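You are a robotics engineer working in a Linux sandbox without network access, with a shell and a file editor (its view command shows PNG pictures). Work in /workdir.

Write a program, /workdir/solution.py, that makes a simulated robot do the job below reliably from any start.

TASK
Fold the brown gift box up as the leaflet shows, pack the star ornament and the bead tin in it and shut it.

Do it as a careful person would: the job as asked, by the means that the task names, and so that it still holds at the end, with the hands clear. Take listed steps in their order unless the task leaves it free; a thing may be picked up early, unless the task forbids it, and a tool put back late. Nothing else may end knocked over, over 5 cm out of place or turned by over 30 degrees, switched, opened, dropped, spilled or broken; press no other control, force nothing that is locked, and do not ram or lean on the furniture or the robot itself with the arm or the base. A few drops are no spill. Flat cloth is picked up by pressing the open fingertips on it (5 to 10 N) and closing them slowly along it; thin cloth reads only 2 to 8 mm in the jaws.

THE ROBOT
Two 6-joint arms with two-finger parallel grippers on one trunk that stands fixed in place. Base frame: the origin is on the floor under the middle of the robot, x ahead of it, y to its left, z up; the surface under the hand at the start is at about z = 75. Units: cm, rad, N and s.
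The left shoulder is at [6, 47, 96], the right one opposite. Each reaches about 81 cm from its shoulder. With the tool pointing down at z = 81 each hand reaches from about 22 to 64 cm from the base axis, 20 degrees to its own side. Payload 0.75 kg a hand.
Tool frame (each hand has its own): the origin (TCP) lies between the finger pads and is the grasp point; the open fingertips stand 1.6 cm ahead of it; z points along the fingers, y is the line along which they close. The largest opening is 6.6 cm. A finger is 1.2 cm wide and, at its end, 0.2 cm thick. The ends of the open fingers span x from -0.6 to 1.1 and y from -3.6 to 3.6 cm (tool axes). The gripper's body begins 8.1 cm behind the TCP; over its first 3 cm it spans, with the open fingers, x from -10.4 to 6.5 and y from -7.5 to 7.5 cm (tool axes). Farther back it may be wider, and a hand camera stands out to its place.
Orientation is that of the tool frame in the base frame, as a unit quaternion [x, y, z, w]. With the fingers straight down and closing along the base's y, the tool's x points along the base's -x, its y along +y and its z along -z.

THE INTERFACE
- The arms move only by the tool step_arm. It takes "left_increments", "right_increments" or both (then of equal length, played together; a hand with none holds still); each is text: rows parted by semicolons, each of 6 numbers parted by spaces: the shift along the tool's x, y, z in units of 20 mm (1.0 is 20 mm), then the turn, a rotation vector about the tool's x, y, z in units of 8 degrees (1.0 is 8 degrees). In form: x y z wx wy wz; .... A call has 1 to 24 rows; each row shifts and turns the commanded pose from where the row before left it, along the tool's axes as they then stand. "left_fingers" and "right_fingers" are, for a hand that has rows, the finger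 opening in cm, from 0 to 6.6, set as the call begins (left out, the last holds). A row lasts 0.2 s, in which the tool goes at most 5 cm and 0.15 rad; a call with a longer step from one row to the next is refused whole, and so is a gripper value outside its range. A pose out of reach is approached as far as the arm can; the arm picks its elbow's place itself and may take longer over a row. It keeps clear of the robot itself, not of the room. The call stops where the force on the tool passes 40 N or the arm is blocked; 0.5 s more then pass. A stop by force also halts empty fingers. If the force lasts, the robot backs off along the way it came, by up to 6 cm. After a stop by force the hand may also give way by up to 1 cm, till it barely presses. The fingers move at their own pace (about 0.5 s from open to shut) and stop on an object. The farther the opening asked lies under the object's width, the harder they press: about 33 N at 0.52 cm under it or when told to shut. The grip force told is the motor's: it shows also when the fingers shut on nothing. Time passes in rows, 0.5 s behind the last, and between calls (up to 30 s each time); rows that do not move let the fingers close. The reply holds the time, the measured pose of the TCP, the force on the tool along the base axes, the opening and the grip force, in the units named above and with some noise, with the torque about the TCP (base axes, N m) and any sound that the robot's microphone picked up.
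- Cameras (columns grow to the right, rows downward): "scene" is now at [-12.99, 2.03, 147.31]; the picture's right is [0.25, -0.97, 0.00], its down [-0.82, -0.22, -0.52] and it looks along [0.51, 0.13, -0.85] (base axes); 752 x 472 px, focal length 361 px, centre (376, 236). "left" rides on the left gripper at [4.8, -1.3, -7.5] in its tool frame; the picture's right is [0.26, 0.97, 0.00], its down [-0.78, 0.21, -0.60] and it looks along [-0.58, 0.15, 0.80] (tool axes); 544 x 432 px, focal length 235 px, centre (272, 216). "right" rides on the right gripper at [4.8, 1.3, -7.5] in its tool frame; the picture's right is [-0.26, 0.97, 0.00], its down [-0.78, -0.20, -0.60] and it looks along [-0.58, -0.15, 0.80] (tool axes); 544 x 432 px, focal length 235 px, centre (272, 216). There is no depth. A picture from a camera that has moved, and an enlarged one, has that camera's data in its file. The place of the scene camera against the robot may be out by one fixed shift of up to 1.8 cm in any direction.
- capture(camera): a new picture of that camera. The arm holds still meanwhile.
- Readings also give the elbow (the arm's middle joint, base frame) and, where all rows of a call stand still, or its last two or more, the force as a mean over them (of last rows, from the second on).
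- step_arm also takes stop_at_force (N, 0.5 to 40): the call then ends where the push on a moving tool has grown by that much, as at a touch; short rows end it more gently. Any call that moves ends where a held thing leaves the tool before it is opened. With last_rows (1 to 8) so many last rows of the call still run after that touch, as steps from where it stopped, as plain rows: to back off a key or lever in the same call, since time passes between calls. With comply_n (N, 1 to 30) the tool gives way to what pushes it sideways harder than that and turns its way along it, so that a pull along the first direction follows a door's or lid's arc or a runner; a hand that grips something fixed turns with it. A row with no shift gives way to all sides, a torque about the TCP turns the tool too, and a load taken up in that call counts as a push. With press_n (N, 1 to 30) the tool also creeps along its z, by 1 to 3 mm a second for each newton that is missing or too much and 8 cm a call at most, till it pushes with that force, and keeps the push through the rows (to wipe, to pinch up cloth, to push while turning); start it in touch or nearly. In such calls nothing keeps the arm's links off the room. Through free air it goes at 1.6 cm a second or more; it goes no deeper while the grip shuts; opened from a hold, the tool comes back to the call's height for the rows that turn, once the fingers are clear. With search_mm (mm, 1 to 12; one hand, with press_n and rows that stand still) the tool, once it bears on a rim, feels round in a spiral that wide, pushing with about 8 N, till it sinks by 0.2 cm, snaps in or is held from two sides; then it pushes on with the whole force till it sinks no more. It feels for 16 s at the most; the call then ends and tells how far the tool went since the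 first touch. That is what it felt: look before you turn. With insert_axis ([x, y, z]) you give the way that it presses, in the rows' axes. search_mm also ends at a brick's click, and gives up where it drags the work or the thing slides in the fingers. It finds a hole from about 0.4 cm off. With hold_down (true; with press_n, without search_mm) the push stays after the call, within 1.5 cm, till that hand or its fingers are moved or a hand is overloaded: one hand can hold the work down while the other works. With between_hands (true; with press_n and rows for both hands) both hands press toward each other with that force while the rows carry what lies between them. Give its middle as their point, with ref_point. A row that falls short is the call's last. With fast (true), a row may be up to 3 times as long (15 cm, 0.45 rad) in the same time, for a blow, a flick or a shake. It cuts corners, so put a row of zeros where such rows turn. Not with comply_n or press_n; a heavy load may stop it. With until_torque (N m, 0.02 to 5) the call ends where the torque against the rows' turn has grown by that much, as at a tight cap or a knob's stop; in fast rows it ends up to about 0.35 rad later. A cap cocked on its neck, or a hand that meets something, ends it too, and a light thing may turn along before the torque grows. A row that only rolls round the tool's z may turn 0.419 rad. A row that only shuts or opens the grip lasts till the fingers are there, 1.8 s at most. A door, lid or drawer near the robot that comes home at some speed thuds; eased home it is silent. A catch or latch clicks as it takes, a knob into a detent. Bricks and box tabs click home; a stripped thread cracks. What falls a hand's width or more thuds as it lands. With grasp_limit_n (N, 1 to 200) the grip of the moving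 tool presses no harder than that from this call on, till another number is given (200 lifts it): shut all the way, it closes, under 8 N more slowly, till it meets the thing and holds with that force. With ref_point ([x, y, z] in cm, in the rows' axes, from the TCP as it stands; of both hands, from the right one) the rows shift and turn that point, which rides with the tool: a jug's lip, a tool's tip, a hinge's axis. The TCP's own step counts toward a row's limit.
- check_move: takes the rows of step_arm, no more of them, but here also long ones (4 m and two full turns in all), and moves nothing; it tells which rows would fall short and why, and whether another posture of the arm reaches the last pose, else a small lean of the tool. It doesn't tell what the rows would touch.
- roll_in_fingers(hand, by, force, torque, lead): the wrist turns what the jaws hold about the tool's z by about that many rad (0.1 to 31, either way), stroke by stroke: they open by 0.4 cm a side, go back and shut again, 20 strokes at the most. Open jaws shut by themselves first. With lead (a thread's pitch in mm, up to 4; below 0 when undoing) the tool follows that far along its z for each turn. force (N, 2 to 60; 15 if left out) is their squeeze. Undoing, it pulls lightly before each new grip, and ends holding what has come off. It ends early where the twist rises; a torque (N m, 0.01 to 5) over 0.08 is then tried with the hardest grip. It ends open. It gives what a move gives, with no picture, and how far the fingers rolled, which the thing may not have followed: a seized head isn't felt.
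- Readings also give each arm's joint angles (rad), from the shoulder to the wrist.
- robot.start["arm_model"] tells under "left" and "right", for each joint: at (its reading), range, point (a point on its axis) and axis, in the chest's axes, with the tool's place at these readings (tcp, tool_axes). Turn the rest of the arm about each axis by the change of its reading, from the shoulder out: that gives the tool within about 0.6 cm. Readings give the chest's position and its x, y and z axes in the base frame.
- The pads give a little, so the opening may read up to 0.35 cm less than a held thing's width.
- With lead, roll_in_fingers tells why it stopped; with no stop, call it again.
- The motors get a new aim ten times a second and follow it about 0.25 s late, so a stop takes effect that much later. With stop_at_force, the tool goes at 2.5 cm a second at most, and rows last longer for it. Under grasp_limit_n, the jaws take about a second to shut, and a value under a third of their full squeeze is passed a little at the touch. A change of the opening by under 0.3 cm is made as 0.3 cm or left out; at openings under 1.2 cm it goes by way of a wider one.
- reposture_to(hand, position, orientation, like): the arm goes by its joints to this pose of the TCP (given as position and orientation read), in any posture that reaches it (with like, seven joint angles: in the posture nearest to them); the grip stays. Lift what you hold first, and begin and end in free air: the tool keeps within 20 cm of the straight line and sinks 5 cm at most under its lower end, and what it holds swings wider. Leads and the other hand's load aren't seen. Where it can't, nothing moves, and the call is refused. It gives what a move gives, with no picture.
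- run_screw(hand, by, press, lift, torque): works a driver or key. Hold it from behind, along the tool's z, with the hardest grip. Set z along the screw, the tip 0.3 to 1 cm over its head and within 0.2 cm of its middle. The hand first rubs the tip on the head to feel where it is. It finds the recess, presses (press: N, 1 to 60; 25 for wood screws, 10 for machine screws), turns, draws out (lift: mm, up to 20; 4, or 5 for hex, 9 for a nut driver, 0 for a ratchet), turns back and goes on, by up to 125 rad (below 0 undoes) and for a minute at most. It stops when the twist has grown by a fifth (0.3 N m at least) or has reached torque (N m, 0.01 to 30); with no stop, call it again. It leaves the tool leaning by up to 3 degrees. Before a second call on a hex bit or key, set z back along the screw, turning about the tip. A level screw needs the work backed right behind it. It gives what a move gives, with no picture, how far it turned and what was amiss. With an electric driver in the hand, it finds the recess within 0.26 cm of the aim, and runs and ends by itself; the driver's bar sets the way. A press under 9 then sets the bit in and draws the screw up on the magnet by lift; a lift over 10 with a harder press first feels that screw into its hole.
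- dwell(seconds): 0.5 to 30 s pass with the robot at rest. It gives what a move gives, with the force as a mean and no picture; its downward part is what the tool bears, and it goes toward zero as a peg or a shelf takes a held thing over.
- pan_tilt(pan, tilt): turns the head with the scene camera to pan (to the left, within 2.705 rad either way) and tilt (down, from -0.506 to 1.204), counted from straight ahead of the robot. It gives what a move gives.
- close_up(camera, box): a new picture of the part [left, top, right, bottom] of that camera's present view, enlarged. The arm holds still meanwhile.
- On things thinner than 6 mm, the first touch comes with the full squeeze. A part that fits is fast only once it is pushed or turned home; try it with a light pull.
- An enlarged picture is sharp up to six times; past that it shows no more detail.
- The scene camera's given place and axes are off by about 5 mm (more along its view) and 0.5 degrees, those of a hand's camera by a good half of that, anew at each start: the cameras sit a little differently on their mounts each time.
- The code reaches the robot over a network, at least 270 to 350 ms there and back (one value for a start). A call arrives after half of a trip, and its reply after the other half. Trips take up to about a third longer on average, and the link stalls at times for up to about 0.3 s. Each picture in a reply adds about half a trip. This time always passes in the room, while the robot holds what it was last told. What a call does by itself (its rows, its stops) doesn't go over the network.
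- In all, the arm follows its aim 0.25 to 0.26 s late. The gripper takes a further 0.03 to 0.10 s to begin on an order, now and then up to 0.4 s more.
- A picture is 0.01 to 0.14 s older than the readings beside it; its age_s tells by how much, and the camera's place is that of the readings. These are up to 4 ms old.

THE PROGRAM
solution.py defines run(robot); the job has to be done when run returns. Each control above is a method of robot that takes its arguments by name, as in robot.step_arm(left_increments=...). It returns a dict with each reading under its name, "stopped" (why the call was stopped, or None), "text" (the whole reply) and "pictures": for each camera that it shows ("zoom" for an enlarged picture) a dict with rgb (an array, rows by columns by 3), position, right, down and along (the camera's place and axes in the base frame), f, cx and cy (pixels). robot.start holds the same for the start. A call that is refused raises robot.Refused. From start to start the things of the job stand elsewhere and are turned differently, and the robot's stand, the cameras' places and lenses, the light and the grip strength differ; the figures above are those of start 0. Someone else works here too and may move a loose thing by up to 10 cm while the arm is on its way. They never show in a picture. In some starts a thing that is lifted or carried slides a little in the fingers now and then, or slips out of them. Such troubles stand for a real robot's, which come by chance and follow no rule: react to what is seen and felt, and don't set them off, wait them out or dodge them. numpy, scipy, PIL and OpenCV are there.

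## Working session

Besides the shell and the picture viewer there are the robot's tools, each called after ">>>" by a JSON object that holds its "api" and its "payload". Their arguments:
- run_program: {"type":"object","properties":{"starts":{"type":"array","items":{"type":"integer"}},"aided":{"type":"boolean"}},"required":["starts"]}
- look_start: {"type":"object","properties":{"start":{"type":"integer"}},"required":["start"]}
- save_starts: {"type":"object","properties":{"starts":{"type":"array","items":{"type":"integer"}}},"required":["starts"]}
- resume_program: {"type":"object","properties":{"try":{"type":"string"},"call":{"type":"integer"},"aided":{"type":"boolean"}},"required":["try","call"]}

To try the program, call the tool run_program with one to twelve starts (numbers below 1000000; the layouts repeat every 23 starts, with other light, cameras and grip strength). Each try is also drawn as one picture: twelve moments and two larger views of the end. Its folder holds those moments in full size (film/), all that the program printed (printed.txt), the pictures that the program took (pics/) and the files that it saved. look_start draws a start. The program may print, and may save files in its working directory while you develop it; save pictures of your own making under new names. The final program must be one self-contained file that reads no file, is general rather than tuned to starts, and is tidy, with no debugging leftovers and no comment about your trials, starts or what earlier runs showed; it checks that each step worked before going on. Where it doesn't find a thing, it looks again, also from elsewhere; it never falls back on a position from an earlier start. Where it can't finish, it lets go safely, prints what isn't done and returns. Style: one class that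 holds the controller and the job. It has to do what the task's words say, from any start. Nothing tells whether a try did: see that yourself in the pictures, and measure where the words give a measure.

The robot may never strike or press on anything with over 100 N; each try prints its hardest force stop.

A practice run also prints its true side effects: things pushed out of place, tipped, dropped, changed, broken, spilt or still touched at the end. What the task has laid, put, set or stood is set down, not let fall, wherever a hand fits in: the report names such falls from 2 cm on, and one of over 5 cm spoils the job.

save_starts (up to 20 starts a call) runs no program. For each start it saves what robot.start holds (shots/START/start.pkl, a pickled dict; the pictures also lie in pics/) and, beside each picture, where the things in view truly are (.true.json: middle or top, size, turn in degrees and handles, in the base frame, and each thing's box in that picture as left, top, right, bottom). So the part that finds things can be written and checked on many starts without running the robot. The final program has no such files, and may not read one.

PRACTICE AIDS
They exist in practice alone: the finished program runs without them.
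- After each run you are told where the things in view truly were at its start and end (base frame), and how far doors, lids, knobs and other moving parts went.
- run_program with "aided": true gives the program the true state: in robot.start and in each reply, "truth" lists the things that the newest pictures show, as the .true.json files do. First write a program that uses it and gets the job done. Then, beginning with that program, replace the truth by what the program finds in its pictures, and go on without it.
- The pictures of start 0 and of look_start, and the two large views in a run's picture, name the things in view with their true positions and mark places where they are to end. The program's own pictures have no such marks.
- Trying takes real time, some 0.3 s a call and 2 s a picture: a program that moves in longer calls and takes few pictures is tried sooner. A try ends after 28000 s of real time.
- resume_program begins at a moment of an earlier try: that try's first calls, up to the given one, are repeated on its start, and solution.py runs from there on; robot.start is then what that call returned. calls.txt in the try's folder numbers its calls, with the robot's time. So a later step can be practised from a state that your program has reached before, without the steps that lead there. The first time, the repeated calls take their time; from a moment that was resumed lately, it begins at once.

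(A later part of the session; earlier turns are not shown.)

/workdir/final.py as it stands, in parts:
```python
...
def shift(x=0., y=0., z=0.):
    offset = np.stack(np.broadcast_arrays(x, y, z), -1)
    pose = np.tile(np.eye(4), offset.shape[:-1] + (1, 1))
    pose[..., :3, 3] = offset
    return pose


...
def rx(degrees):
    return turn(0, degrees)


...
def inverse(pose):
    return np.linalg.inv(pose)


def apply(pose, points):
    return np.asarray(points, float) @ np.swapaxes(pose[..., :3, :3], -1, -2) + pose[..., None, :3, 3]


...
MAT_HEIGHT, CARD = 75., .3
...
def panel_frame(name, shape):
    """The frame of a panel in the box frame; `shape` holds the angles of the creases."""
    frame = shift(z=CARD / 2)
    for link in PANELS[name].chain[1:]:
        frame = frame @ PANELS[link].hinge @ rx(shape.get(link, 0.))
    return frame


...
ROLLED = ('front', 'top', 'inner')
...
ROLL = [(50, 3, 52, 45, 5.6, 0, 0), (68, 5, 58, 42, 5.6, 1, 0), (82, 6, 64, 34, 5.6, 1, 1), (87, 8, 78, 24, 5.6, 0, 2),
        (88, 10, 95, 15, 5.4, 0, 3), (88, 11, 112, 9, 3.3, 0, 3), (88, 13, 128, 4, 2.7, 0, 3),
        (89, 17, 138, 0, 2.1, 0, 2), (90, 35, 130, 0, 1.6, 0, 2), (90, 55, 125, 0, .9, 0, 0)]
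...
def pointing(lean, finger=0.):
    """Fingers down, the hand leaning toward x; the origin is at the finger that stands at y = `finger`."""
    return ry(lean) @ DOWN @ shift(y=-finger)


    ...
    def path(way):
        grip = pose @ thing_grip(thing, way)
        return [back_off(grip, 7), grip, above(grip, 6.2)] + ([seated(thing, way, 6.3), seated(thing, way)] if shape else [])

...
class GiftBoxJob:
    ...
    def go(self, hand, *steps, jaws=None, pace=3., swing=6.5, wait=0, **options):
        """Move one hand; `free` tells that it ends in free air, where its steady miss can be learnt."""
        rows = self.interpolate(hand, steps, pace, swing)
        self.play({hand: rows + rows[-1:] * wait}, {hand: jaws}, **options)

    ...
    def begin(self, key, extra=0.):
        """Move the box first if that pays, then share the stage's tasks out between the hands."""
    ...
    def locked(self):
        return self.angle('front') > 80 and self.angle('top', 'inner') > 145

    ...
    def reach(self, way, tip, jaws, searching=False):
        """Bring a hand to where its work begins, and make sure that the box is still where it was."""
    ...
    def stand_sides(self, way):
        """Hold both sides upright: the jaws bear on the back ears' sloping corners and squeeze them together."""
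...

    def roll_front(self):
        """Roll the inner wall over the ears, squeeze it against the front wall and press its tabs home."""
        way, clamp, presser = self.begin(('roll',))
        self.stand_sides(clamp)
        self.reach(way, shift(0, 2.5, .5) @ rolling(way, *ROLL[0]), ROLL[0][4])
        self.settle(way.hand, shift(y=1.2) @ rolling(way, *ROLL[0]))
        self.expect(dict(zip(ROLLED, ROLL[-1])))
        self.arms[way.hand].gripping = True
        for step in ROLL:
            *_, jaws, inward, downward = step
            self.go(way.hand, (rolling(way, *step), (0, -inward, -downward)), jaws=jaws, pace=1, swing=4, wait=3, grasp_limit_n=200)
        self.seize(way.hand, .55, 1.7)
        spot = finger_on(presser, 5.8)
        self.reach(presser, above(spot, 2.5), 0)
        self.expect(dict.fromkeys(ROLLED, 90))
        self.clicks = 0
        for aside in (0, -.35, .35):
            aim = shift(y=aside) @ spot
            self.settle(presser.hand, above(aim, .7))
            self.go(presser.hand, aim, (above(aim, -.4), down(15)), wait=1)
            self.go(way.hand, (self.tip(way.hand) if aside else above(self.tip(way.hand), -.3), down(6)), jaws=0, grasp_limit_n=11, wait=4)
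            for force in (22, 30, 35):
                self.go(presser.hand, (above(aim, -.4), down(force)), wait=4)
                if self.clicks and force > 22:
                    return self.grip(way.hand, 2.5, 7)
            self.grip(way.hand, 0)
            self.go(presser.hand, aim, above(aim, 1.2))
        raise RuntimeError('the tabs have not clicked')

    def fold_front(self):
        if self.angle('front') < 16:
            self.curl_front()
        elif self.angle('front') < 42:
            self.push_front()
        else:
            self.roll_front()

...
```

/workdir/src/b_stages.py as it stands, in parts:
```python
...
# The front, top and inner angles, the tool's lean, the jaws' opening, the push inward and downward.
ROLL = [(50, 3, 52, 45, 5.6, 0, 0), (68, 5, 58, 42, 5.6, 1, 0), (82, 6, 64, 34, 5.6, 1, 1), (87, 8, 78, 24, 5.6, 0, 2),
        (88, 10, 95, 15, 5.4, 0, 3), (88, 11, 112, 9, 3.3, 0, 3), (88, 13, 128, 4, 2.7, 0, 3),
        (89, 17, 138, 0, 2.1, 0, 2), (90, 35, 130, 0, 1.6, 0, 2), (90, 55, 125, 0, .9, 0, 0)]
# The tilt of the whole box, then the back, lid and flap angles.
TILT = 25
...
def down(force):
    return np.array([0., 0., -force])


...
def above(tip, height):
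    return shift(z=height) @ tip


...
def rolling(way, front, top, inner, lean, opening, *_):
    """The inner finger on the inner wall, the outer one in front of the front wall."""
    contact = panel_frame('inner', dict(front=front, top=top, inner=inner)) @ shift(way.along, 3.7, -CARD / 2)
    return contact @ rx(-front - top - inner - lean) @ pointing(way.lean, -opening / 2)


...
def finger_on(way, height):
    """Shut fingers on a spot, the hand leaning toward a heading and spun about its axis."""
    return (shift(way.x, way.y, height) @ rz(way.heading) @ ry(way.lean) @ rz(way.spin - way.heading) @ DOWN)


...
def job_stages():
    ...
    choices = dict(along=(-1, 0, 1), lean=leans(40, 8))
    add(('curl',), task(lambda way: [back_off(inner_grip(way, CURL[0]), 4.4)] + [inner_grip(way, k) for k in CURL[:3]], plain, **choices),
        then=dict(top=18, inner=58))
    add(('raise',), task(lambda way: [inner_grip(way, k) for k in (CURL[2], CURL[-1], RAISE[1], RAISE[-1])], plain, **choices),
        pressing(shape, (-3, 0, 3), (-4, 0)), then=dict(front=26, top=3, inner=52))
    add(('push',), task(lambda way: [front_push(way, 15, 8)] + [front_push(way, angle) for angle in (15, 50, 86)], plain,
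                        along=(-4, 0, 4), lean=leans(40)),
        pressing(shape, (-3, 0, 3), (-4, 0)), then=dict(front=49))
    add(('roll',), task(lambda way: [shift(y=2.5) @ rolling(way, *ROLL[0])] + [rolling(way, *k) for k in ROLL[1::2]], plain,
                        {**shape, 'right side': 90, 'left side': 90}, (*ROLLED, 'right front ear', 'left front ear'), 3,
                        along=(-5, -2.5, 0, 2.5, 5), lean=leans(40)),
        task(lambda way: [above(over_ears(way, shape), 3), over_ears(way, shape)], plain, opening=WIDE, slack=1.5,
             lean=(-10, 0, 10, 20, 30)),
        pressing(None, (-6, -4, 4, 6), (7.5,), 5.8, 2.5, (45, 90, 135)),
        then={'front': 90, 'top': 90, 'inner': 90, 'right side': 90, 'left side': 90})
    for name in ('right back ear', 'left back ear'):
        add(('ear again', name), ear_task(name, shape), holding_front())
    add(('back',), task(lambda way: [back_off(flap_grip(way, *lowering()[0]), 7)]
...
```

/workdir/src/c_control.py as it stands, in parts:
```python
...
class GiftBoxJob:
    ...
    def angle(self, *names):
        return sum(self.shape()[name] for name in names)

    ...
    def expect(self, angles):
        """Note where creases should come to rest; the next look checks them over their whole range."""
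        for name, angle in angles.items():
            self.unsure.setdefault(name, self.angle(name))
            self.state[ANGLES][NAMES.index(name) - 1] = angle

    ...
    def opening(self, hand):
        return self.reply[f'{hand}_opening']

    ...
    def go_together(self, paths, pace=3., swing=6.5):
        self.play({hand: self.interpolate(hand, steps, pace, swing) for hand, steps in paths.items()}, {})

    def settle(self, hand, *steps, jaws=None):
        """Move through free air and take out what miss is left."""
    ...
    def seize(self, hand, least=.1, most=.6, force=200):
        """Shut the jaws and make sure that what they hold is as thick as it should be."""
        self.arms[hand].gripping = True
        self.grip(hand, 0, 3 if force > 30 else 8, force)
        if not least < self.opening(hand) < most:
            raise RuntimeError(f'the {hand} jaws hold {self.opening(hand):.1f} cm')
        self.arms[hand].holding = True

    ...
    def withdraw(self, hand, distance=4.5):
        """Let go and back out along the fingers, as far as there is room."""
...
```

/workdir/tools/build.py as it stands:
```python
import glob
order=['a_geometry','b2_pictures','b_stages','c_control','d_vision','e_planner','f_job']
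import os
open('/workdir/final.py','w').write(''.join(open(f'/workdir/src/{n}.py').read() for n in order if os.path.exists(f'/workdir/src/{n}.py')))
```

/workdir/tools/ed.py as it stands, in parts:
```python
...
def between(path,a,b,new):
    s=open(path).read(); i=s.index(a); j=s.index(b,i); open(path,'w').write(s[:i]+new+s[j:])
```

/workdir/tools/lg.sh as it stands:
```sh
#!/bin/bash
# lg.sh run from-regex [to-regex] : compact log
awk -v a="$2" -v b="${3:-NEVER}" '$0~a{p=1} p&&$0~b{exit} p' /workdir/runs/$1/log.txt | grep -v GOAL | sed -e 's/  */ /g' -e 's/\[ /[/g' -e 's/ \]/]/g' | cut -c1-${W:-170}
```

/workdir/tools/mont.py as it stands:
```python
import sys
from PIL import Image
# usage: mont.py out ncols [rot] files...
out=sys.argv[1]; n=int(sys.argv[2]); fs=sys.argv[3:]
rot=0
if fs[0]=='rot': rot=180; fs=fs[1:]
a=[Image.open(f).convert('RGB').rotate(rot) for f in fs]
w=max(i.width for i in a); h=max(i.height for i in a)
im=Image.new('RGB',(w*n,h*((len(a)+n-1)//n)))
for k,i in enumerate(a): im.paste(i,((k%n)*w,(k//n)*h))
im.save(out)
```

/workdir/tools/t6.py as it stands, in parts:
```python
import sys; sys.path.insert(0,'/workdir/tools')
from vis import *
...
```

>>> {"api": "resume_program", "payload": {"try": "072_start3", "call": 418, "aided": true}}

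```text
start 3: the program ran to its end; ended at 1090 s after 67 calls; force stops 0; side effects: none; picture: runs/073_start3/film.png
truly, at the start (base frame, cm): brown gift box middle [41.7, -22.1, 75.1], turned -147.0 degrees; star ornament middle [38.1, 6.4, 76.4], turned -69.0 degrees; brown gift box inside top [41.8, -22.3, 75.3], turned -147.0 degrees; bead tin middle [47.2, 8.3, 76.4], turned -79.0 degrees; brown gift box right side middle [33.2, -27.7, 75.1], turned to -0.0 degrees (shut 90.0, open 0.0); brown gift box right back ear middle [39.1, -36.6, 75.1], turned to 0.0 degrees (shut 90.0, open 0.0); brown gift box back wall middle [47.6, -31.1, 75.1], turned to -0.0 degrees (shut 90.0, open 0.0); brown gift box right front ear middle [27.3, -18.7, 75.1], turned to -0.0 degrees (shut 90.0, open 0.0); brown gift box right lid wing middle [45.8, -44.9, 75.1], turned to 0.0 degrees (shut 90.0, open 0.0); brown gift box front wall middle [35.9, -13.1, 75.1], turned to -0.0 degrees (shut 90.0, open 0.0); brown gift box lid middle [53.2, -39.6, 75.1], turned to 0.0 degrees (shut 90.0, open 0.0); brown gift box left side middle [50.3, -16.5, 75.1], turned to -0.0 degrees (shut 90.0, open 0.0); brown gift box left back ear middle [56.1, -25.4, 75.1], turned to 0.0 degrees (shut 90.0, open 0.0); brown gift box wall top middle [34.3, -10.7, 75.1], turned to -0.0 degrees (shut 90.0, open 0.0); paint dabber middle [39.0, -54.5, 78.9], turned 90.0 degrees; brown gift box inner wall middle [32.7, -8.3, 75.1], turned to 0.0 degrees (shut 90.0, open 0.0)
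truly, at the end (base frame, cm): brown gift box middle [38.7, -14.1, 75.1], turned -129.0 degrees; star ornament middle [38.1, 6.4, 76.4], turned -69.0 degrees; brown gift box inside top [38.8, -14.2, 75.3], turned -129.0 degrees; bead tin middle [47.2, 8.3, 76.4], turned -79.0 degrees; paint dabber middle [39.0, -54.5, 78.9], turned 90.0 degrees; folded yellow t-shirt middle [40.0, 26.5, 78.1], turned -89.0 degrees; folded red t-shirt middle [41.0, 26.9, 76.0], turned -91.0 degrees; brown gift box right side middle [33.6, -20.4, 77.7], turned to 78.5 degrees (shut 90.0, open 0.0); brown gift box right back ear middle [41.5, -23.2, 78.2], turned to 87.1 degrees (shut 90.0, open 0.0); brown gift box right lid wing middle [49.5, -34.5, 75.2], turned to 0.6 degrees (shut 90.0, open 0.0); orange beaker middle [49.0, -56.0, 77.3], turned 90.0 degrees; brown gift box right front ear middle [29.1, -13.1, 78.2], turned to 85.4 degrees (shut 90.0, open 0.0); brown gift box back wall middle [47.1, -20.8, 75.1], turned to -0.0 degrees (shut 90.0, open 0.0); brown gift box inner wall middle [29.6, -6.7, 82.0], turned to 46.5 degrees (shut 90.0, open 0.0); brown gift box wall top middle [29.5, -6.7, 79.2], turned to 2.1 degrees (shut 90.0, open 0.0); brown gift box lid middle [55.0, -27.2, 75.1], turned to 0.0 degrees (shut 90.0, open 0.0)
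truly, parts that move: brown gift box right side turns from 90 (shut) to 0 (open) degrees: -0 at the start, -0 to 133.5 on the way, 78.5 at the end; brown gift box right back ear turns from 90 (shut) to 0 (open) degrees: 0 at the start, -0.8 to 148.5 on the way, 87.1 at the end; brown gift box back wall turns from 90 (shut) to 0 (open) degrees: -0 at the start, -1.7 to 1.1 on the way, -0 at the end; brown gift box right front ear turns from 90 (shut) to 0 (open) degrees: -0 at the start, -2.2 to 145.6 on the way, 85.4 at the end; brown gift box right lid wing turns from 90 (shut) to 0 (open) degrees: 0 at the start, 0 to 0.8 on the way, 0.6 at the end; brown gift box front wall turns from 90 (shut) to 0 (open) degrees: -0 at the start, -2.2 to 87.2 on the way, 47.9 at the end; brown gift box lid turns from 90 (shut) to 0 (open) degrees: 0 at the start, -0.6 to 0.2 on the way, 0 at the end; brown gift box left side turns from 90 (shut) to 0 (open) degrees: -0 at the start, -0 to 135.7 on the way, 79.4 at the end
Trying to fold the front up and roll it in: the left jaws hold 3.0 cm.
Not done: fold the front up and roll it in; fold the right back ear clear of the back; fold the left back ear clear of the back; fold the back up; fold the right wing in; fold the left wing in; fold the flap in; pack the star ornament; pack the bead tin; shut the lid
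[485 1089s] END real 113
```

```bash
cd /workdir; W=250 tools/lg.sh 073_start3 "BEGIN roll" | sed -e 's/ r[-0-9.]* tip/ /g'
```

```text
[431 1010s] BEGIN roll [37.6 -13. 52.4] cost 3.0 ['left 0 40 0', 'right 0 180', 'right -6 7.5 4 180 45 0']
[434 1016s] fit 53 rs 0s true [37.6 -13. 53.] perr [0. -0. -0.6] | inner=40(+7)
[436 1019s] move r op 6.57/0  [0. -8.17 5.98] miss [0. -0. -0.1] F [6 -1 -1]
[438 1021s] peek 1 go [37.5 -13.1 53.] 0 Rs=79 | r op 6.43/0  [-0. -8.15 5.19] miss [0. 0. -0.1] F [2 0 13]
[440 1023s] peek 2 go [37.5 -13.1 53.] 0 Rs=81 Ls=83 | r op 5.93/0  [-0.04 -8.15 4.96] miss [-0. 0. -0.1] F [0 0 12]
[442 1026s] peek 3 go [37.5 -13.1 53.] 0 Rs=84 Ls=86 | r op 5.43/0  [-0.04 -8.17 4.72] miss [-0. -0. -0.1] F [-1 0 14]
[444 1028s] peek 4 go [37.5 -13.1 53.] 0 | r op 5.38/0  [-0.03 -8.2 4.68] miss [-0. -0. 0.1] F [-1 -1 17]
[446 1030s] peek 5 go [37.5 -13.1 53.] 0 Rs=88 Ls=90 | r op 4.81/0  [-0.06 -8.2 4.38] miss [-0.1 -0.1 -0.] F [-2 0 16]
[448 1032s] peek 6 go [37.5 -13.1 53.] 0 Rs=91 Rf=88 Ls=92 | r op 4.38/0  [-0.08 -8.16 4.14] miss [-0.1 -0.1 -0.] F [-1 0 18]
[451 1040s] fit 54 l 0s true [37.5 -13.1 53.] perr [0.2 -0.1 -0.7] | Rs=91(+0) Rf=88(-4) Ls=92(-2)
[453 1043s] move r op 4.36/0  [0.04 -8.03 4.13] miss [-0.1 -0.1 -0.] F [0 -2 17] l op 5.60/0  [0.07 14.06 6.23] miss [0.1 -0.2 -0.] F [1 4 2]
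[454 1044s] move r op 4.36/0  [0.04 -8.03 4.13] miss [-0.1 -0.1 -0.] F [-1 -1 16] l op 5.60/0  [-0.01 14.12 6.44] miss [-0. -0.1 0.2] F [-1 -3 -2]
[455 1045s] move r op 4.36/0  [0.04 -8.03 4.13] miss [-0.1 -0.1 -0.] F [-1 -2 17] l op 5.60/0  [-0.14 14.56 5.83] miss [-0.1 0.3 -0.4] F [1 2 1]
[457 1047s] peek 7 go [37.5 -13.1 53.] 0 front=52 inner=43 | r op 4.36/0  [0.04 -8.02 4.13] miss [-0.1 -0.1 -0.] F [1 -1 16] l op 5.60/0  [-0.31 13.08 6.17] miss [-0.3 0.1 -0.1] F [1 4 2]
[459 1050s] peek 8 go [37.5 -13.1 53.] 0 front=70 top=16 inner=50 | r op 4.36/0  [0.04 -8.02 4.13] miss [-0.1 -0.1 -0.] F [0 -1 16] l op 5.60/0  [-0.31 10.04 6.53] miss [-0.3 0. -0.] F [1 5 1]
[461 1052s] peek 9 go [37.5 -13.1 53.] 0 front=82 top=19 inner=57 | r op 4.36/0  [0.04 -8.02 4.13] miss [-0.1 -0.1 -0.] F [-1 -1 16] l op 5.60/0  [-0.34 8.05 5.98] miss [-0.3 0. -0.2] F [0 5 2]
[463 1055s] peek 10 go [37.5 -13.1 53.] 0 front=85 top=24 inner=71 | r op 4.36/0  [0.04 -8.02 4.13] miss [-0.1 -0.1 -0.] F [-1 -1 15] l op 5.61/0  [-0.35 7.58 5.13] miss [-0.3 0.3 -0.3] F [1 3 3]
[465 1058s] peek 11 go [37.5 -13.1 53.] 0 front=65 top=13 inner=47 | r op 4.37/0  [0.04 -8.02 4.13] miss [-0.1 -0.1 -0.] F [-1 -1 16] l op 5.32/0  [-0.07 7.66 3.88] miss [-0.1 0.5 -0.7] F [2 6 1]
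[467 1060s] peek 12 go [37.5 -13.2 53.] 0 front=82 top=8 inner=40 | r op 4.36/0  [0.05 -8.03 4.13] miss [-0. -0.1 -0.] F [0 -1 16] l op 3.43/5  [-0.26 7.15 3.66] miss [-0.3 0.5 -0.2] F [3 9 7]
[469 1063s] peek 13 go [37.6 -13.2 53.] 0 top=-9 inner=60 Rb=88 | r op 4.36/0  [0.06 -8.03 4.13] miss [-0. -0.1 -0.] F [0 -1 16] l op 3.07/21  [-0.3 7.28 3.52] miss [-0.3 0.3 0.4] F [2 9 11]
[471 1065s] peek 14 go [37.6 -13.2 53.] 0 front=84 top=-7 | r op 4.36/0  [0.06 -8.03 4.13] miss [-0. -0.1 -0.] F [0 -2 15] l op 3.03/32  [-0.31 7.27 3.45] miss [-0.3 -0.1 0.8] F [3 9 12]
[473 1067s] peek 15 go [37.6 -13.3 53.] 0 | r op 4.36/0  [0.06 -8.03 4.12] miss [-0. -0.1 -0.] F [-1 0 15] l op 3.03/32  [-0.32 7.21 3.46] miss [-0.3 -0.2 1.2] F [2 4 16]
[475 1069s] peek 16 go [37.6 -13.3 53.] 0 front=80 top=-5 | r op 4.35/0  [0.07 -8.02 4.12] miss [-0. -0.1 -0.] F [-1 0 15] l op 3.01/31  [-0.35 7.49 3.45] miss [-0.3 -0.4 1.5] F [0 -1 8]
[477 1072s] peek 17 go [37.6 -13.3 53.] 0 Lb=87 | r op 4.35/0  [0.07 -8.02 4.13] miss [-0. -0.1 -0.] F [0 -1 15] l op 3.01/31  [-0.36 7.5 3.45] miss [-0.4 -0.4 1.5] F [0 -1 8]
[477 1072s] TROUBLE fold the front up and roll it in the left jaws hold 3.0 cm @ ['fold_front', 'roll_front', 'seize']
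[485 1089s] fit 55 slr 6s true [38.7 -14.1 51.] perr [-0. 0. 0.1] | front=54(-5) top=2(+2) inner=46(-3) Rs=78(+4) Ls=79(+0)
[485 1089s] END real 113
```

```bash
cd /workdir; python tools/mont.py m.png 3 runs/073_start3/p00{8,9}.png runs/073_start3/p01{0,1,2,3}.png; python -c "
from PIL import Image; i=Image.open('/workdir/m.png'); print(i.size)"
```

```text
(1632, 864)
```

View /workdir/m.png

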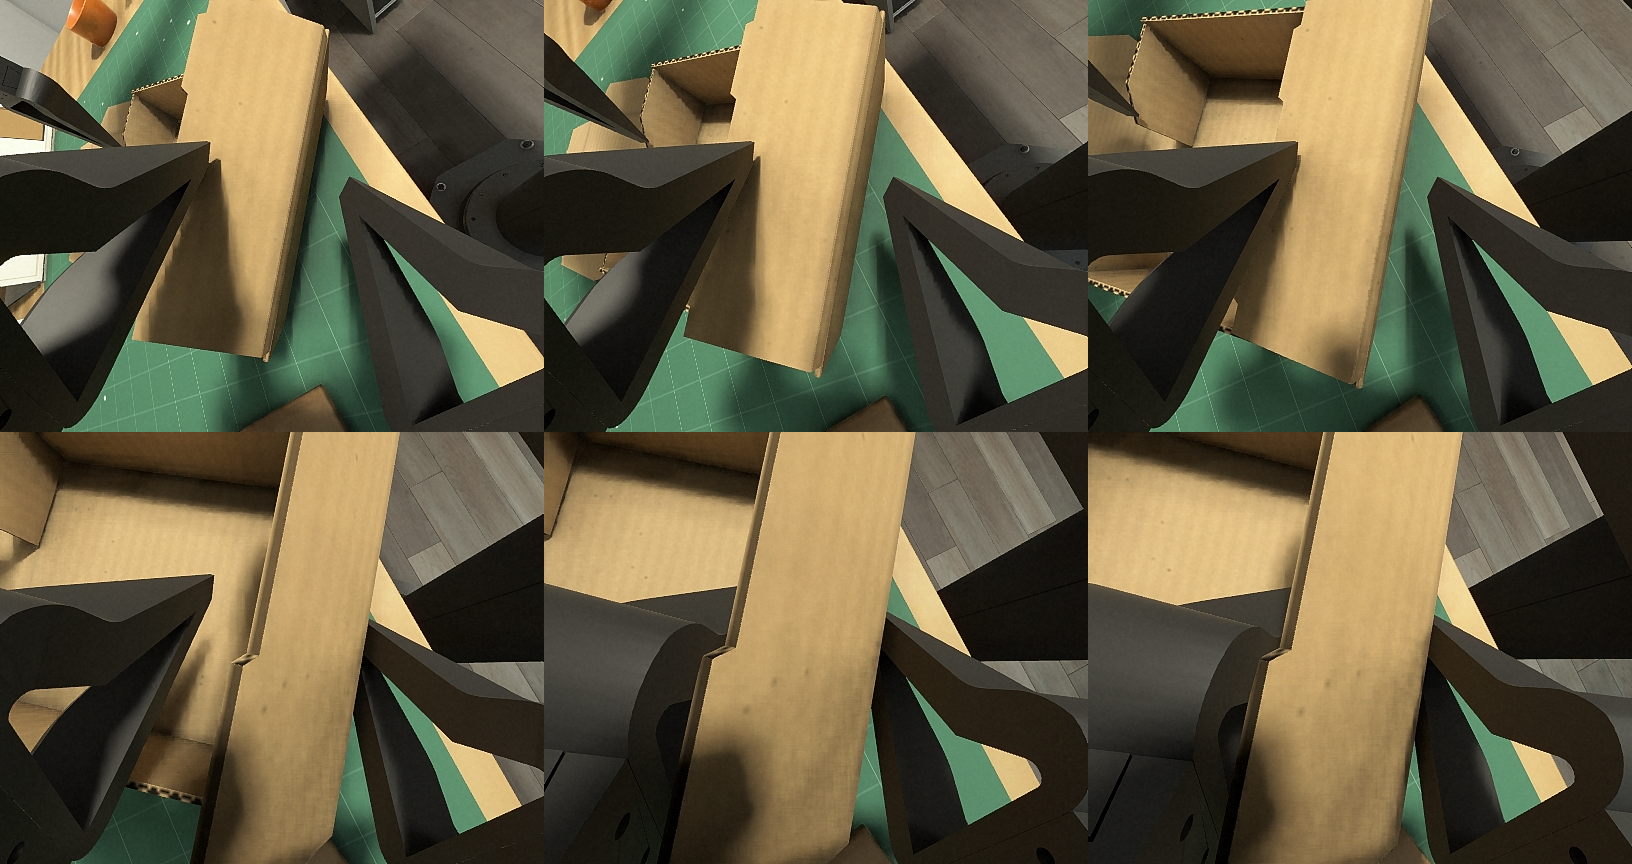

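```bash
cd /workdir; cat > /tmp/r.py <<'EOF'
import sys; sys.path.insert(0,'/workdir')
from final import *
np.set_printoptions(precision=2,suppress=True)
def show(tab,out):
  for f,t,i,lean,op,*_ in tab:
    sh=dict(front=f,top=t,inner=i)
    c=panel_frame('inner',sh)@shift(0,out,-CARD/2)
    tip=c@rx(-f-t-i-lean)@pointing(0,-op/2)
    o=apply(tip,[(0,op/2,0)])[0]
    loc=apply(inverse(panel_frame('front',sh)),[o])[0]
    print((f,t,i,lean,op),'sum',f+t+i,'inner',c[1:3,3],'mid',tip[1:3,3],'outer',o[1:],'gap %.2f at %.1f'%(-loc[2]-.15,loc[1]))
show(ROLL,3.7); print()
show([(50,3,52,45,5.6),(68,12,52,42,5.2),(82,16,58,34,4.6),(86,20,70,24,4.4),(88,20,86,15,4.0),(88,20,103,9,3.2),(88,22,119,4,2.4),(89,28,128,0,1.8),(90,40,126,0,1.3),(90,55,125,0,.9)],3.2)
EOF
python /tmp/r.py
```

```text
(50, 3, 52, 45, 5.6) sum 105 inner [11.03  8.22] mid [13.01  6.24] outer [14.99  4.26] gap 2.45 at 7.5
(68, 5, 58, 42, 5.6) sum 131 inner [7.95 8.43] mid [10.03  6.56] outer [12.11  4.68] gap 1.82 at 5.7
(82, 6, 64, 34, 5.6) sum 152 inner [5.69 7.76] mid [8.01 6.19] outer [10.33  4.63] gap 1.39 at 4.7
(87, 8, 78, 24, 5.6) sum 173 inner [4.7  6.53] mid [7.26 5.39] outer [9.82 4.25] gap 1.30 at 4.2
(88, 10, 95, 15, 5.4) sum 193 inner [4.59 5.24] mid [7.2  4.55] outer [9.81 3.85] gap 1.38 at 3.8
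(88, 11, 112, 9, 3.3) sum 211 inner [4.97 4.15] mid [6.6  3.89] outer [8.23 3.64] gap -0.19 at 3.5
(88, 13, 128, 4, 2.7) sum 229 inner [5.66 3.23] mid [7.   3.14] outer [8.35 3.04] gap -0.05 at 2.9
(89, 17, 138, 0, 2.1) sum 244 inner [6.29 2.65] mid [7.34 2.65] outer [8.39 2.65] gap 0.05 at 2.5
(90, 35, 130, 0, 1.6) sum 255 inner [6.66 2.28] mid [7.46 2.28] outer [8.26 2.28] gap -0.04 at 2.1
(90, 55, 125, 0, 0.9) sum 270 inner [7.44 1.95] mid [7.89 1.95] outer [8.34 1.95] gap 0.04 at 1.8

(50, 3, 52, 45, 5.6) sum 105 inner [11.16  7.74] mid [13.14  5.76] outer [15.12  3.78] gap 2.86 at 7.3
(68, 12, 52, 42, 5.2) sum 132 inner [8.15 8.04] mid [10.08  6.3 ] outer [12.02  4.56] gap 1.78 at 5.5
(82, 16, 58, 34, 4.6) sum 156 inner [5.9  7.32] mid [7.81 6.04] outer [9.72 4.75] gap 0.76 at 4.8
(86, 20, 70, 24, 4.4) sum 176 inner [5.14 6.27] mid [7.15 5.38] outer [9.16 4.48] gap 0.55 at 4.4
(88, 20, 86, 15, 4.0) sum 194 inner [4.98 5.27] mid [6.91 4.76] outer [8.84 4.24] gap 0.40 at 4.1
(88, 20, 103, 9, 3.2) sum 211 inner [5.3  4.38] mid [6.88 4.13] outer [8.46 3.88] gap 0.03 at 3.7
(88, 22, 119, 4, 2.4) sum 229 inner [5.88 3.58] mid [7.08 3.5 ] outer [8.28 3.41] gap -0.14 at 3.3
(89, 28, 128, 0, 1.8) sum 245 inner [6.44 3.03] mid [7.34 3.03] outer [8.24 3.03] gap -0.11 at 2.9
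(90, 40, 126, 0, 1.3) sum 256 inner [6.79 2.71] mid [7.44 2.71] outer [8.09 2.71] gap -0.21 at 2.6
(90, 55, 125, 0, 0.9) sum 270 inner [7.44 2.45] mid [7.89 2.45] outer [8.34 2.45] gap 0.04 at 2.3
```

```bash
cd /workdir; cat > /tmp/e1.py <<'EOF'
import sys; sys.path.insert(0,'/workdir/tools'); from ed import *
between(B,"ROLL = [","# The tilt of",'''ROLL = [(50, 3, 52, 45, 5.6, 0, 0), (68, 12, 52, 42, 5.2, 2, 0), (82, 16, 58, 34, 4.6, 2, 1), (86, 20, 70, 24, 4.4, 1, 2),
        (88, 20, 86, 15, 4., 1, 2), (88, 20, 103, 9, 3.2, 0, 3), (88, 22, 119, 4, 2.4, 0, 3),
        (89, 28, 128, 0, 1.8, 0, 2), (90, 40, 126, 0, 1.3, 0, 2), (90, 55, 125, 0, .9, 0, 0)]
''')
sub(B,"shift(way.along, 3.7, -CARD / 2)","shift(way.along, 3.2, -CARD / 2)")
EOF
python /tmp/e1.py; python tools/build.py
```

```text
(no output)
```

>>> {"api": "resume_program", "payload": {"try": "072_start3", "call": 418, "aided": true}}

```text
start 3: the program ran to its end; ended at 1115 s after 83 calls; force stops 0; side effects: none; picture: runs/074_start3/film.png
truly, at the start (base frame, cm): brown gift box middle [41.7, -22.1, 75.1], turned -147.0 degrees; star ornament middle [38.1, 6.4, 76.4], turned -69.0 degrees; brown gift box inside top [41.8, -22.3, 75.3], turned -147.0 degrees; bead tin middle [47.2, 8.3, 76.4], turned -79.0 degrees; brown gift box right side middle [33.2, -27.7, 75.1], turned to -0.0 degrees (shut 90.0, open 0.0); brown gift box right back ear middle [39.1, -36.6, 75.1], turned to 0.0 degrees (shut 90.0, open 0.0); brown gift box back wall middle [47.6, -31.1, 75.1], turned to -0.0 degrees (shut 90.0, open 0.0); brown gift box right front ear middle [27.3, -18.7, 75.1], turned to -0.0 degrees (shut 90.0, open 0.0); brown gift box right lid wing middle [45.8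, -44.9, 75.1], turned to 0.0 degrees (shut 90.0, open 0.0); brown gift box front wall middle [35.9, -13.1, 75.1], turned to -0.0 degrees (shut 90.0, open 0.0); brown gift box lid middle [53.2, -39.6, 75.1], turned to 0.0 degrees (shut 90.0, open 0.0); brown gift box left side middle [50.3, -16.5, 75.1], turned to -0.0 degrees (shut 90.0, open 0.0); brown gift box left back ear middle [56.1, -25.4, 75.1], turned to 0.0 degrees (shut 90.0, open 0.0); brown gift box wall top middle [34.3, -10.7, 75.1], turned to -0.0 degrees (shut 90.0, open 0.0); paint dabber middle [39.0, -54.5, 78.9], turned 90.0 degrees; brown gift box inner wall middle [32.7, -8.3, 75.1], turned to 0.0 degrees (shut 90.0, open 0.0)
truly, at the end (base frame, cm): brown gift box middle [38.0, -12.9, 75.1], turned -129.0 degrees; star ornament middle [38.1, 6.4, 76.4], turned -69.0 degrees; brown gift box inside top [38.1, -13.0, 75.3], turned -129.0 degrees; bead tin middle [47.2, 8.3, 76.4], turned -79.0 degrees; paint dabber middle [39.0, -54.5, 78.9], turned 90.0 degrees; folded yellow t-shirt middle [40.0, 26.5, 78.1], turned -89.0 degrees; folded red t-shirt middle [41.0, 26.9, 76.0], turned -91.0 degrees; brown gift box right side middle [33.1, -18.9, 77.7], turned to 89.4 degrees (shut 90.0, open 0.0); brown gift box right back ear middle [41.1, -21.7, 77.7], turned to 87.0 degrees (shut 90.0, open 0.0); brown gift box right lid wing middle [48.7, -33.4, 75.2], turned to 0.6 degrees (shut 90.0, open 0.0); orange beaker middle [49.0, -56.0, 77.3], turned 90.0 degrees; brown gift box back wall middle [46.3, -19.7, 75.1], turned to -0.0 degrees (shut 90.0, open 0.0); brown gift box wall top middle [31.9, -8.0, 80.3], turned to 90.0 degrees (shut 90.0, open 0.0); brown gift box inner wall middle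 [32.2, -8.2, 77.7], turned to 89.2 degrees (shut 90.0, open 0.0); brown gift box lid middle [54.2, -26.1, 75.1], turned to 0.0 degrees (shut 90.0, open 0.0); brown gift box front wall middle [31.6, -7.8, 77.7], turned to 89.4 degrees (shut 90.0, open 0.0)
truly, parts that move: brown gift box right side turns from 90 (shut) to 0 (open) degrees: -0 at the start, -0 to 90.1 on the way, 89.4 at the end; brown gift box right back ear turns from 90 (shut) to 0 (open) degrees: 0 at the start, 0 to 87.2 on the way, 87 at the end; brown gift box back wall turns from 90 (shut) to 0 (open) degrees: -0 at the start, -1.2 to 0.4 on the way, -0 at the end; brown gift box right front ear turns from 90 (shut) to 0 (open) degrees: -0 at the start, -0 to 90 on the way, 89.6 at the end; brown gift box right lid wing turns from 90 (shut) to 0 (open) degrees: 0 at the start, 0 to 0.6 on the way, 0.6 at the end; brown gift box front wall turns from 90 (shut) to 0 (open) degrees: -0 at the start, -0 to 90.7 on the way, 89.4 at the end; brown gift box lid turns from 90 (shut) to 0 (open) degrees: 0 at the start, -0.2 to 0.1 on the way, 0 at the end; brown gift box left side turns from 90 (shut) to 0 (open) degrees: -0 at the start, -0 to 92 on the way, 90.1 at the end
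Not done: fold the front up and roll it in; fold the right back ear clear of the back; fold the left back ear clear of the back; fold the back up; fold the right wing in; fold the left wing in; fold the flap in; pack the star ornament; pack the bead tin; shut the lid
[501 1114s] END real 140
```

```bash
cd /workdir; W=250 tools/lg.sh 074_start3 "BEGIN roll" | sed -e 's/ r[-0-9.]* tip/ /g' | awk 'NR==1||NR>14'
```

```text
[431 1011s] BEGIN roll [37.4 -12.8 52.7] cost 2.7 ['left 2.5 40 0', 'right 0 180', 'right -6 7.5 4 135 45 0']
[460 1051s] peek 9 go [37.2 -13. 53.] 0 front=85 top=19 inner=57 Rb=84 Lb=83 | r op 4.18/0  [0.03 -7.99 4.13] miss [-0. -0.3 -0.] F [1 -2 14] l op 4.57/0  [2.3 7.73 6.01] miss [-0.2 -0.1 -0.] F [0 5 2]
[462 1054s] peek 10 go [37.2 -13. 53.] 0 top=23 inner=71 | r op 4.18/0  [0.03 -7.96 4.13] miss [-0. -0.2 -0.] F [0 -2 14] l op 4.30/0  [2.43 7.04 5.39] miss [-0.1 -0.1 0.] F [1 4 2]
[464 1057s] peek 11 go [37.2 -13. 53.] 0 front=88 top=27 inner=81 | r op 4.17/0  [0.03 -7.93 4.13] miss [-0. -0.2 -0.] F [1 -1 14] l op 4.00/1  [2.35 6.94 4.77] miss [-0.2 0. 0.] F [0 3 3]
[466 1060s] peek 12 go [37.2 -13. 53.] 0 inner=98 | r op 4.20/0  [0.01 -7.87 4.14] miss [-0.1 -0.2 -0.] F [3 -3 14] l op 3.22/1  [2.3 7.09 4.09] miss [-0.2 0.2 -0.] F [0 5 4]
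[468 1062s] peek 13 go [37.3 -13. 53.] 0 inner=122 Rb=86 Lb=85 | r op 4.21/0  [0.01 -7.85 4.15] miss [-0.1 -0.1 -0.] F [2 -2 15] l op 2.26/2  [2.2 7.44 3.39] miss [-0.3 0.4 -0.1] F [1 6 4]
[470 1064s] peek 14 go [37.3 -13. 53.] 0 front=90 inner=132 | r op 4.21/0  [0.01 -7.85 4.15] miss [-0.1 -0.1 -0.] F [2 -2 14] l op 1.69/4  [2.16 7.59 3.24] miss [-0.3 0.2 0.2] F [2 8 5]
[472 1067s] peek 15 go [37.3 -13. 53.] 0 top=30 Lf=90 | r op 4.21/0  [0.01 -7.85 4.14] miss [-0.1 -0.1 -0.] F [1 -2 13] l op 1.51/12  [2.16 7.64 3.21] miss [-0.3 0.2 0.5] F [1 6 9]
[474 1069s] peek 16 go [37.3 -13. 53.] 0 top=38 inner=129 | r op 4.21/0  [-0. -7.83 4.13] miss [-0.1 -0.1 -0.] F [2 -1 14] l op 1.26/17  [2.14 7.73 3.18] miss [-0.4 -0.2 0.7] F [1 -3 4]
[476 1071s] peek 17 go [37.3 -13. 53.] 0 top=50 inner=126 | r op 4.23/0  [-0.01 -7.82 4.13] miss [-0.1 -0.1 -0.] F [1 -2 15] l op 0.94/33  [2.15 7.89 3.17] miss [-0.4 -0. 0.7] F [1 5 3]
[479 1078s] fit 55 r 0s true [37.5 -13.2 53.] perr [0. -0.1 -0.6] TILT1 | front=91(-2) top=58(-3) inner=122(+7) back=-1(+3) Rs=90(+2) Rf=90(-6) Ls=92(-1) Lf=90(-3)
[481 1081s] move l op 0.78/33  [2.33 7.96 3.12] miss [-0.4 -0.1 0.7] F [-1 -2 0] r op 0.00/0  [-5.97 7.56 6.37] miss [0. 0.1 -0.1] F [1 0 1]
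[483 1083s] peek 18 go [37.5 -13.2 53.] 1 | l op 0.78/33  [2.35 7.95 3.1] miss [-0.4 -0.1 0.7] F [0 -1 0] r op 0.00/0  [-6.01 7.53 5.54] miss [-0. 0. 0.1] F [-1 1 21]
[485 1086s] peek 19 go [37.5 -13.2 53.] 0 top=66 inner=114 Rs=88 | l op 0.87/9  [2.38 7.85 2.92] miss [-0.3 -0.2 0.8] F [1 2 12] r op 0.00/1  [-5.98 7.39 5.43] miss [0. -0.1 0.] F [-1 -1 18]
[487 1088s] peek 20 go [37.5 -13.2 53.] 0 | l op 0.88/9  [2.38 7.85 2.9] miss [-0.3 -0.2 0.8] F [1 3 10] r op 0.00/0  [-5.98 7.38 5.41] miss [0. -0.1 0.] F [0 0 24]
[489 1091s] peek 21 go [37.5 -13.2 53.] 0 top=73 inner=107 | l op 0.89/9  [2.37 7.84 2.89] miss [-0.3 -0.2 0.7] F [2 3 11] r op 0.00/0  [-5.99 7.38 5.4] miss [0. -0.1 -0.] F [1 1 35]
[490 1093s] TEXT heard: click, click
[491 1093s] peek 22 go [37.5 -13.2 53.] 0 top=82 inner=99 | l op 0.90/10  [2.31 7.8 2.86] miss [-0.4 -0.3 0.7] F [0 2 10] r op 0.00/0  [-6.04 7.28 5.28] miss [-0. -0.2 -0.1] F [3 0 33]
[493 1096s] peek 23 go [37.5 -13.2 53.] 0 top=91 inner=90 Ls=90 | l op 2.47/0  [2.2 7.88 2.7] miss [-0.5 -0.2 0.5] F [0 1 10] r op 0.00/0  [-6.04 7.25 5.17] miss [-0. -0.3 -0.2] F [4 0 31]
[501 1114s] fit 56 slr 6s true [38. -12.9 51.] perr [0. -0. -0.2] | front=89(+1) top=90(-84) inner=89(-13) Rs=89(+2) Rf=90(-5) Ls=90(+1) Lf=90(-4)
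[501 1114s] END real 140
```

```bash
cd /workdir; cat tools/vis.py; python tools/vis.py 074_start3 56
```

```text
"""Offline replay of saved fits. usage: vis.py run fitno... (draws overlay) | import"""
import sys,glob; sys.path.insert(0,'/workdir')
from devrun import *
START=pickle.load(open('/workdir/shots/0/start.pkl','rb'))
J=GiftBoxJob(Record(start=START))
def load(path):
    r=pickle.load(open(path,'rb')); J.state=r['state'].copy(); J.spread=r['spread'].copy(); J.mat=r['mat']; J.clutter=r['clutter']
    J.unsure=dict(r['unsure']) if isinstance(r['unsure'],dict) else None
    if J.unsure is None:
        n=int(path[-7:-4]); prev=path[:-7]+'%03d.pkl'%(n-1)
        old=pickle.load(open(prev,'rb'))['after'] if os.path.exists(prev) else r['state']
        J.unsure={k:old[3+NAMES.index(k)-1] for k in r['unsure']}
    for h in HANDS: J.arms[h].mount=r['mount'][h]
    views=[]
    for v in r['views']:
        p=dict(v['pic']); p['rgb']=cv2.imdecode(p['rgb'],1); w=develop(v['camera'],p); w.joints=v['joints']; w.rgb=p['rgb']; views.append(w)
    T=parse([v['truth'] for v in sorted(r['views'],key=lambda v:v['camera'])]); return r,views,T
def draw(view,reach=.14,shape=None):
    k=float(os.environ.get('K',1)); im=cv2.resize(view.rgb[...,::-1],None,fx=k,fy=k,interpolation=cv2.INTER_CUBIC)
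    f=J.edges(view,shape or J.shape(),np.ones(len(NAMES),bool),reach)
    a=(J.pixels(view,f.points)+.5)*k-.5; b=(J.pixels(view,f.points+f.across*f.offset[:,None])+.5)*k-.5
    for p,q,s in zip(a,b,f.strength):
        cv2.circle(im,tuple(np.rint(p*8).astype(int)),12,(255,0,0) if s>.2 else (0,0,255),-1,cv2.LINE_AA,3)
        if s>.2: cv2.circle(im,tuple(np.rint(q*8).astype(int)),8,(0,255,255),-1,cv2.LINE_AA,3)
    return im
def errs(T,names=None):
    e={n:J.angle(n)-x for n,x in T.angles.items()}
    if 'top' in e and 'inner' in e: e['inner']+=e.pop('top')
    return e
def show(T,r):
    e=errs(T); return '%s '%(J.state[PLACE]-T.place if T.place is not None else '')+' '.join('%s=%.0f(%+.0f)'%(SHORT[n],T.angles[n],x) for n,x in e.items() if n in r['unsure'] or abs(x)>2.5)
if __name__=='__main__':
    ims=[]
    for n in sys.argv[2:]:
        r,views,T=load(glob.glob('/workdir/runs/%s*/fit%03d.pkl'%(sys.argv[1],int(n)))[0]); t=time.time(); J.refit(views,r.get('released',True)); print(n,show(T,r),'%.1fs'%(time.time()-t)); ims+=[draw(v) for v in views if v.camera[0] in os.environ.get('C','slr')]
    W=max(i.shape[1] for i in ims); H=max(i.shape[0] for i in ims); ims=[np.pad(i,((0,H-i.shape[0]),(0,W-i.shape[1]),(0,0))) for i in ims]; ims+=[ims[0]*0]*(len(ims)%2*(len(ims)>1))
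    cv2.imwrite('/workdir/m.png',np.vstack([np.hstack(ims[k:k+2]) for k in range(0,len(ims),2)]))
56 [ 0.  -0.  -0.2] front=89(+1) inner=89(-98) Rs=89(+2) Rf=90(-5) Ls=90(+1) Lf=90(-4) 5.5s
```

View /workdir/m.png

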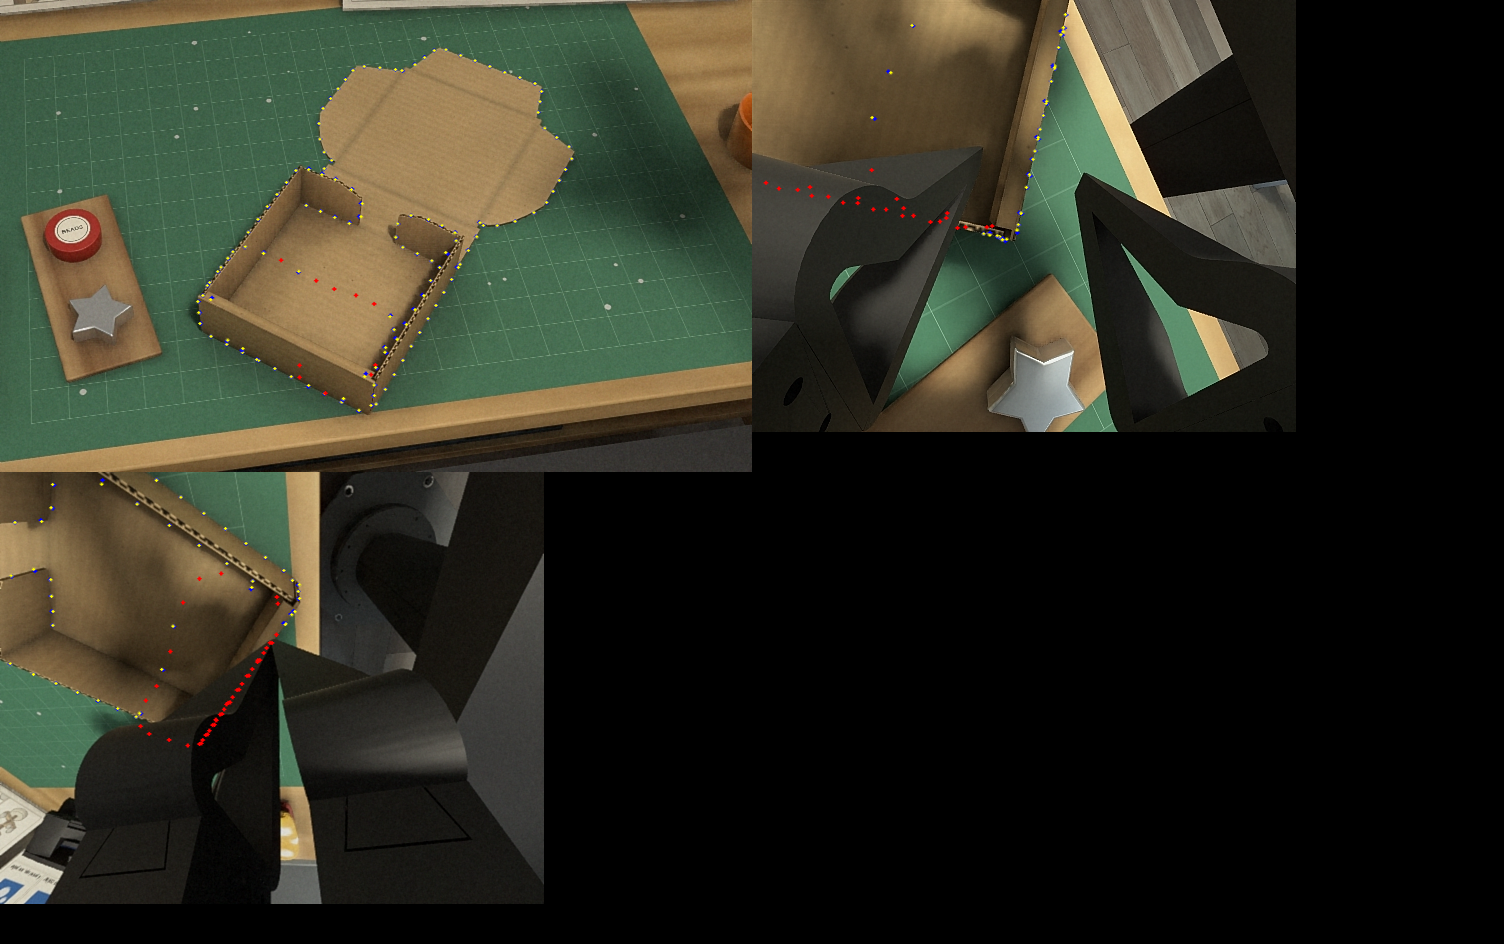

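```bash
cd /workdir; cat > /tmp/e1.py <<'EOF'
import sys; sys.path.insert(0,'/workdir/tools'); from ed import *
between(F,"    def roll_front(self):","    def fold_front(self):",'''    def press_tabs(self, way, presser):
        """One hand bears on the wall's top while the other slides down it in a light grip, which draws the inner wall along."""
        spot, grip = finger_on(presser, 5.8), self.tip(way.hand, measured=True)
        self.reach(presser, above(spot, 2.5), 0)
        self.settle(presser.hand, above(spot, .7))
        self.go(presser.hand, spot, (above(spot, -.4), down(15)), wait=1)
        self.go(way.hand, (grip, down(8)), jaws=self.opening(way.hand) - .12, wait=2)
        for force, depth in ((20, .4), (26, .8), (31, 1.1), (33, 1.4)):
            self.go_together({presser.hand: [(above(spot, -.4), down(force))] * 6, way.hand: [(above(grip, -depth), down(17))]}, pace=.15)
            if self.clicks:
                self.go(way.hand, self.tip(way.hand, measured=True))
                self.grip(way.hand, 2.5)
                return self.go(presser.hand, (above(spot, -.4), down(31)), wait=6)
        raise RuntimeError('the tabs have not clicked')

    def roll_front(self):
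        """Roll the inner wall over the ears, squeeze it against the front wall and press its tabs home."""
        way, clamp, presser = self.begin(('roll',))
        self.stand_sides(clamp)
        rest = np.array([self.angle(name) for name in ROLLED])
        path = [(*np.maximum(step[:3], np.minimum(rest, (60, 40, 85))), *step[3:]) for step in ROLL]
        self.reach(way, shift(0, 2.5, .5) @ rolling(way, *path[0]), path[0][4])
        self.settle(way.hand, shift(y=1.2) @ rolling(way, *path[0]))
        self.expect(dict(zip(ROLLED, ROLL[-1])))
        self.clicks = 0
        try:
            for step in path:
                *_, jaws, inward, downward = step
                self.go(way.hand, (rolling(way, *step), (0, -inward, -downward)), jaws=jaws, pace=1, swing=4, wait=3, grasp_limit_n=200)
            self.seize(way.hand, .55, 1.7)
            self.press_tabs(way, presser)
        finally:
            self.expect(dict(zip(ROLLED, (90, 90, 90) if self.clicks else (55, 30, 75))))
            if self.clicks:
                del self.unsure['top'], self.unsure['inner']
            else:
                self.unroll(way, path[::-2] + path[:1])

    def unroll(self, way, path):
        """An inner wall that has not locked springs against the jaws, so ease it out the way that it went in."""
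        self.withdraw(self.engaged[0])
        self.arms[way.hand].gripping = self.arms[way.hand].holding = False
        for step in path:
            self.go(way.hand, shift(y=.3) @ rolling(way, *step), jaws=max(step[4] + 1, self.opening(way.hand)), pace=1)
        self.go(way.hand, shift(0, 2.5, .5) @ rolling(way, *path[-1]))

''')
sub(F,"""        return self.angle('front') > 80 and self.angle('top', 'inner') > 145""","""        return self.clicks > 0 and self.angle('front') > 80""")
sub(B,"""[rolling(way, *k) for k in ROLL[1::2]], plain,""","""[rolling(way, *k) for k in ROLL[1::2]]
                        + [above(rolling(way, *ROLL[-1]), -1)], plain,""")
EOF
python /tmp/e1.py; python tools/build.py; grep -n "clicks" src/*.py
```

```text
src/c_control.py:29:        self.engaged, self.clicks = [], 0
src/c_control.py:126:        self.clicks += reply['text'].count('click')
src/f_job.py:5:        return self.clicks > 0 and self.angle('front') > 80
src/f_job.py:248:            if self.clicks:
src/f_job.py:263:        self.clicks = 0
src/f_job.py:271:            self.expect(dict(zip(ROLLED, (90, 90, 90) if self.clicks else (55, 30, 75))))
src/f_job.py:272:            if self.clicks:
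```

```bash
cd /workdir; cat > /tmp/e1.py <<'EOF'
import sys; sys.path.insert(0,'/workdir/tools'); from ed import *
sub(F,"""                self.unroll(way, path[::-2] + path[:1])""","""                self.withdraw(clamp.hand)
                self.unroll(way, path[::-2] + path[:1])""")
sub(F,"""        self.withdraw(self.engaged[0])
""","")
sub(F,"""        self.go(way.hand, (grip, down(8)), jaws""","""        self.arms[way.hand].holding = False
        self.go(way.hand, (grip, down(8)), jaws""")
EOF
python /tmp/e1.py; python tools/build.py
```

```text
(no output)
```

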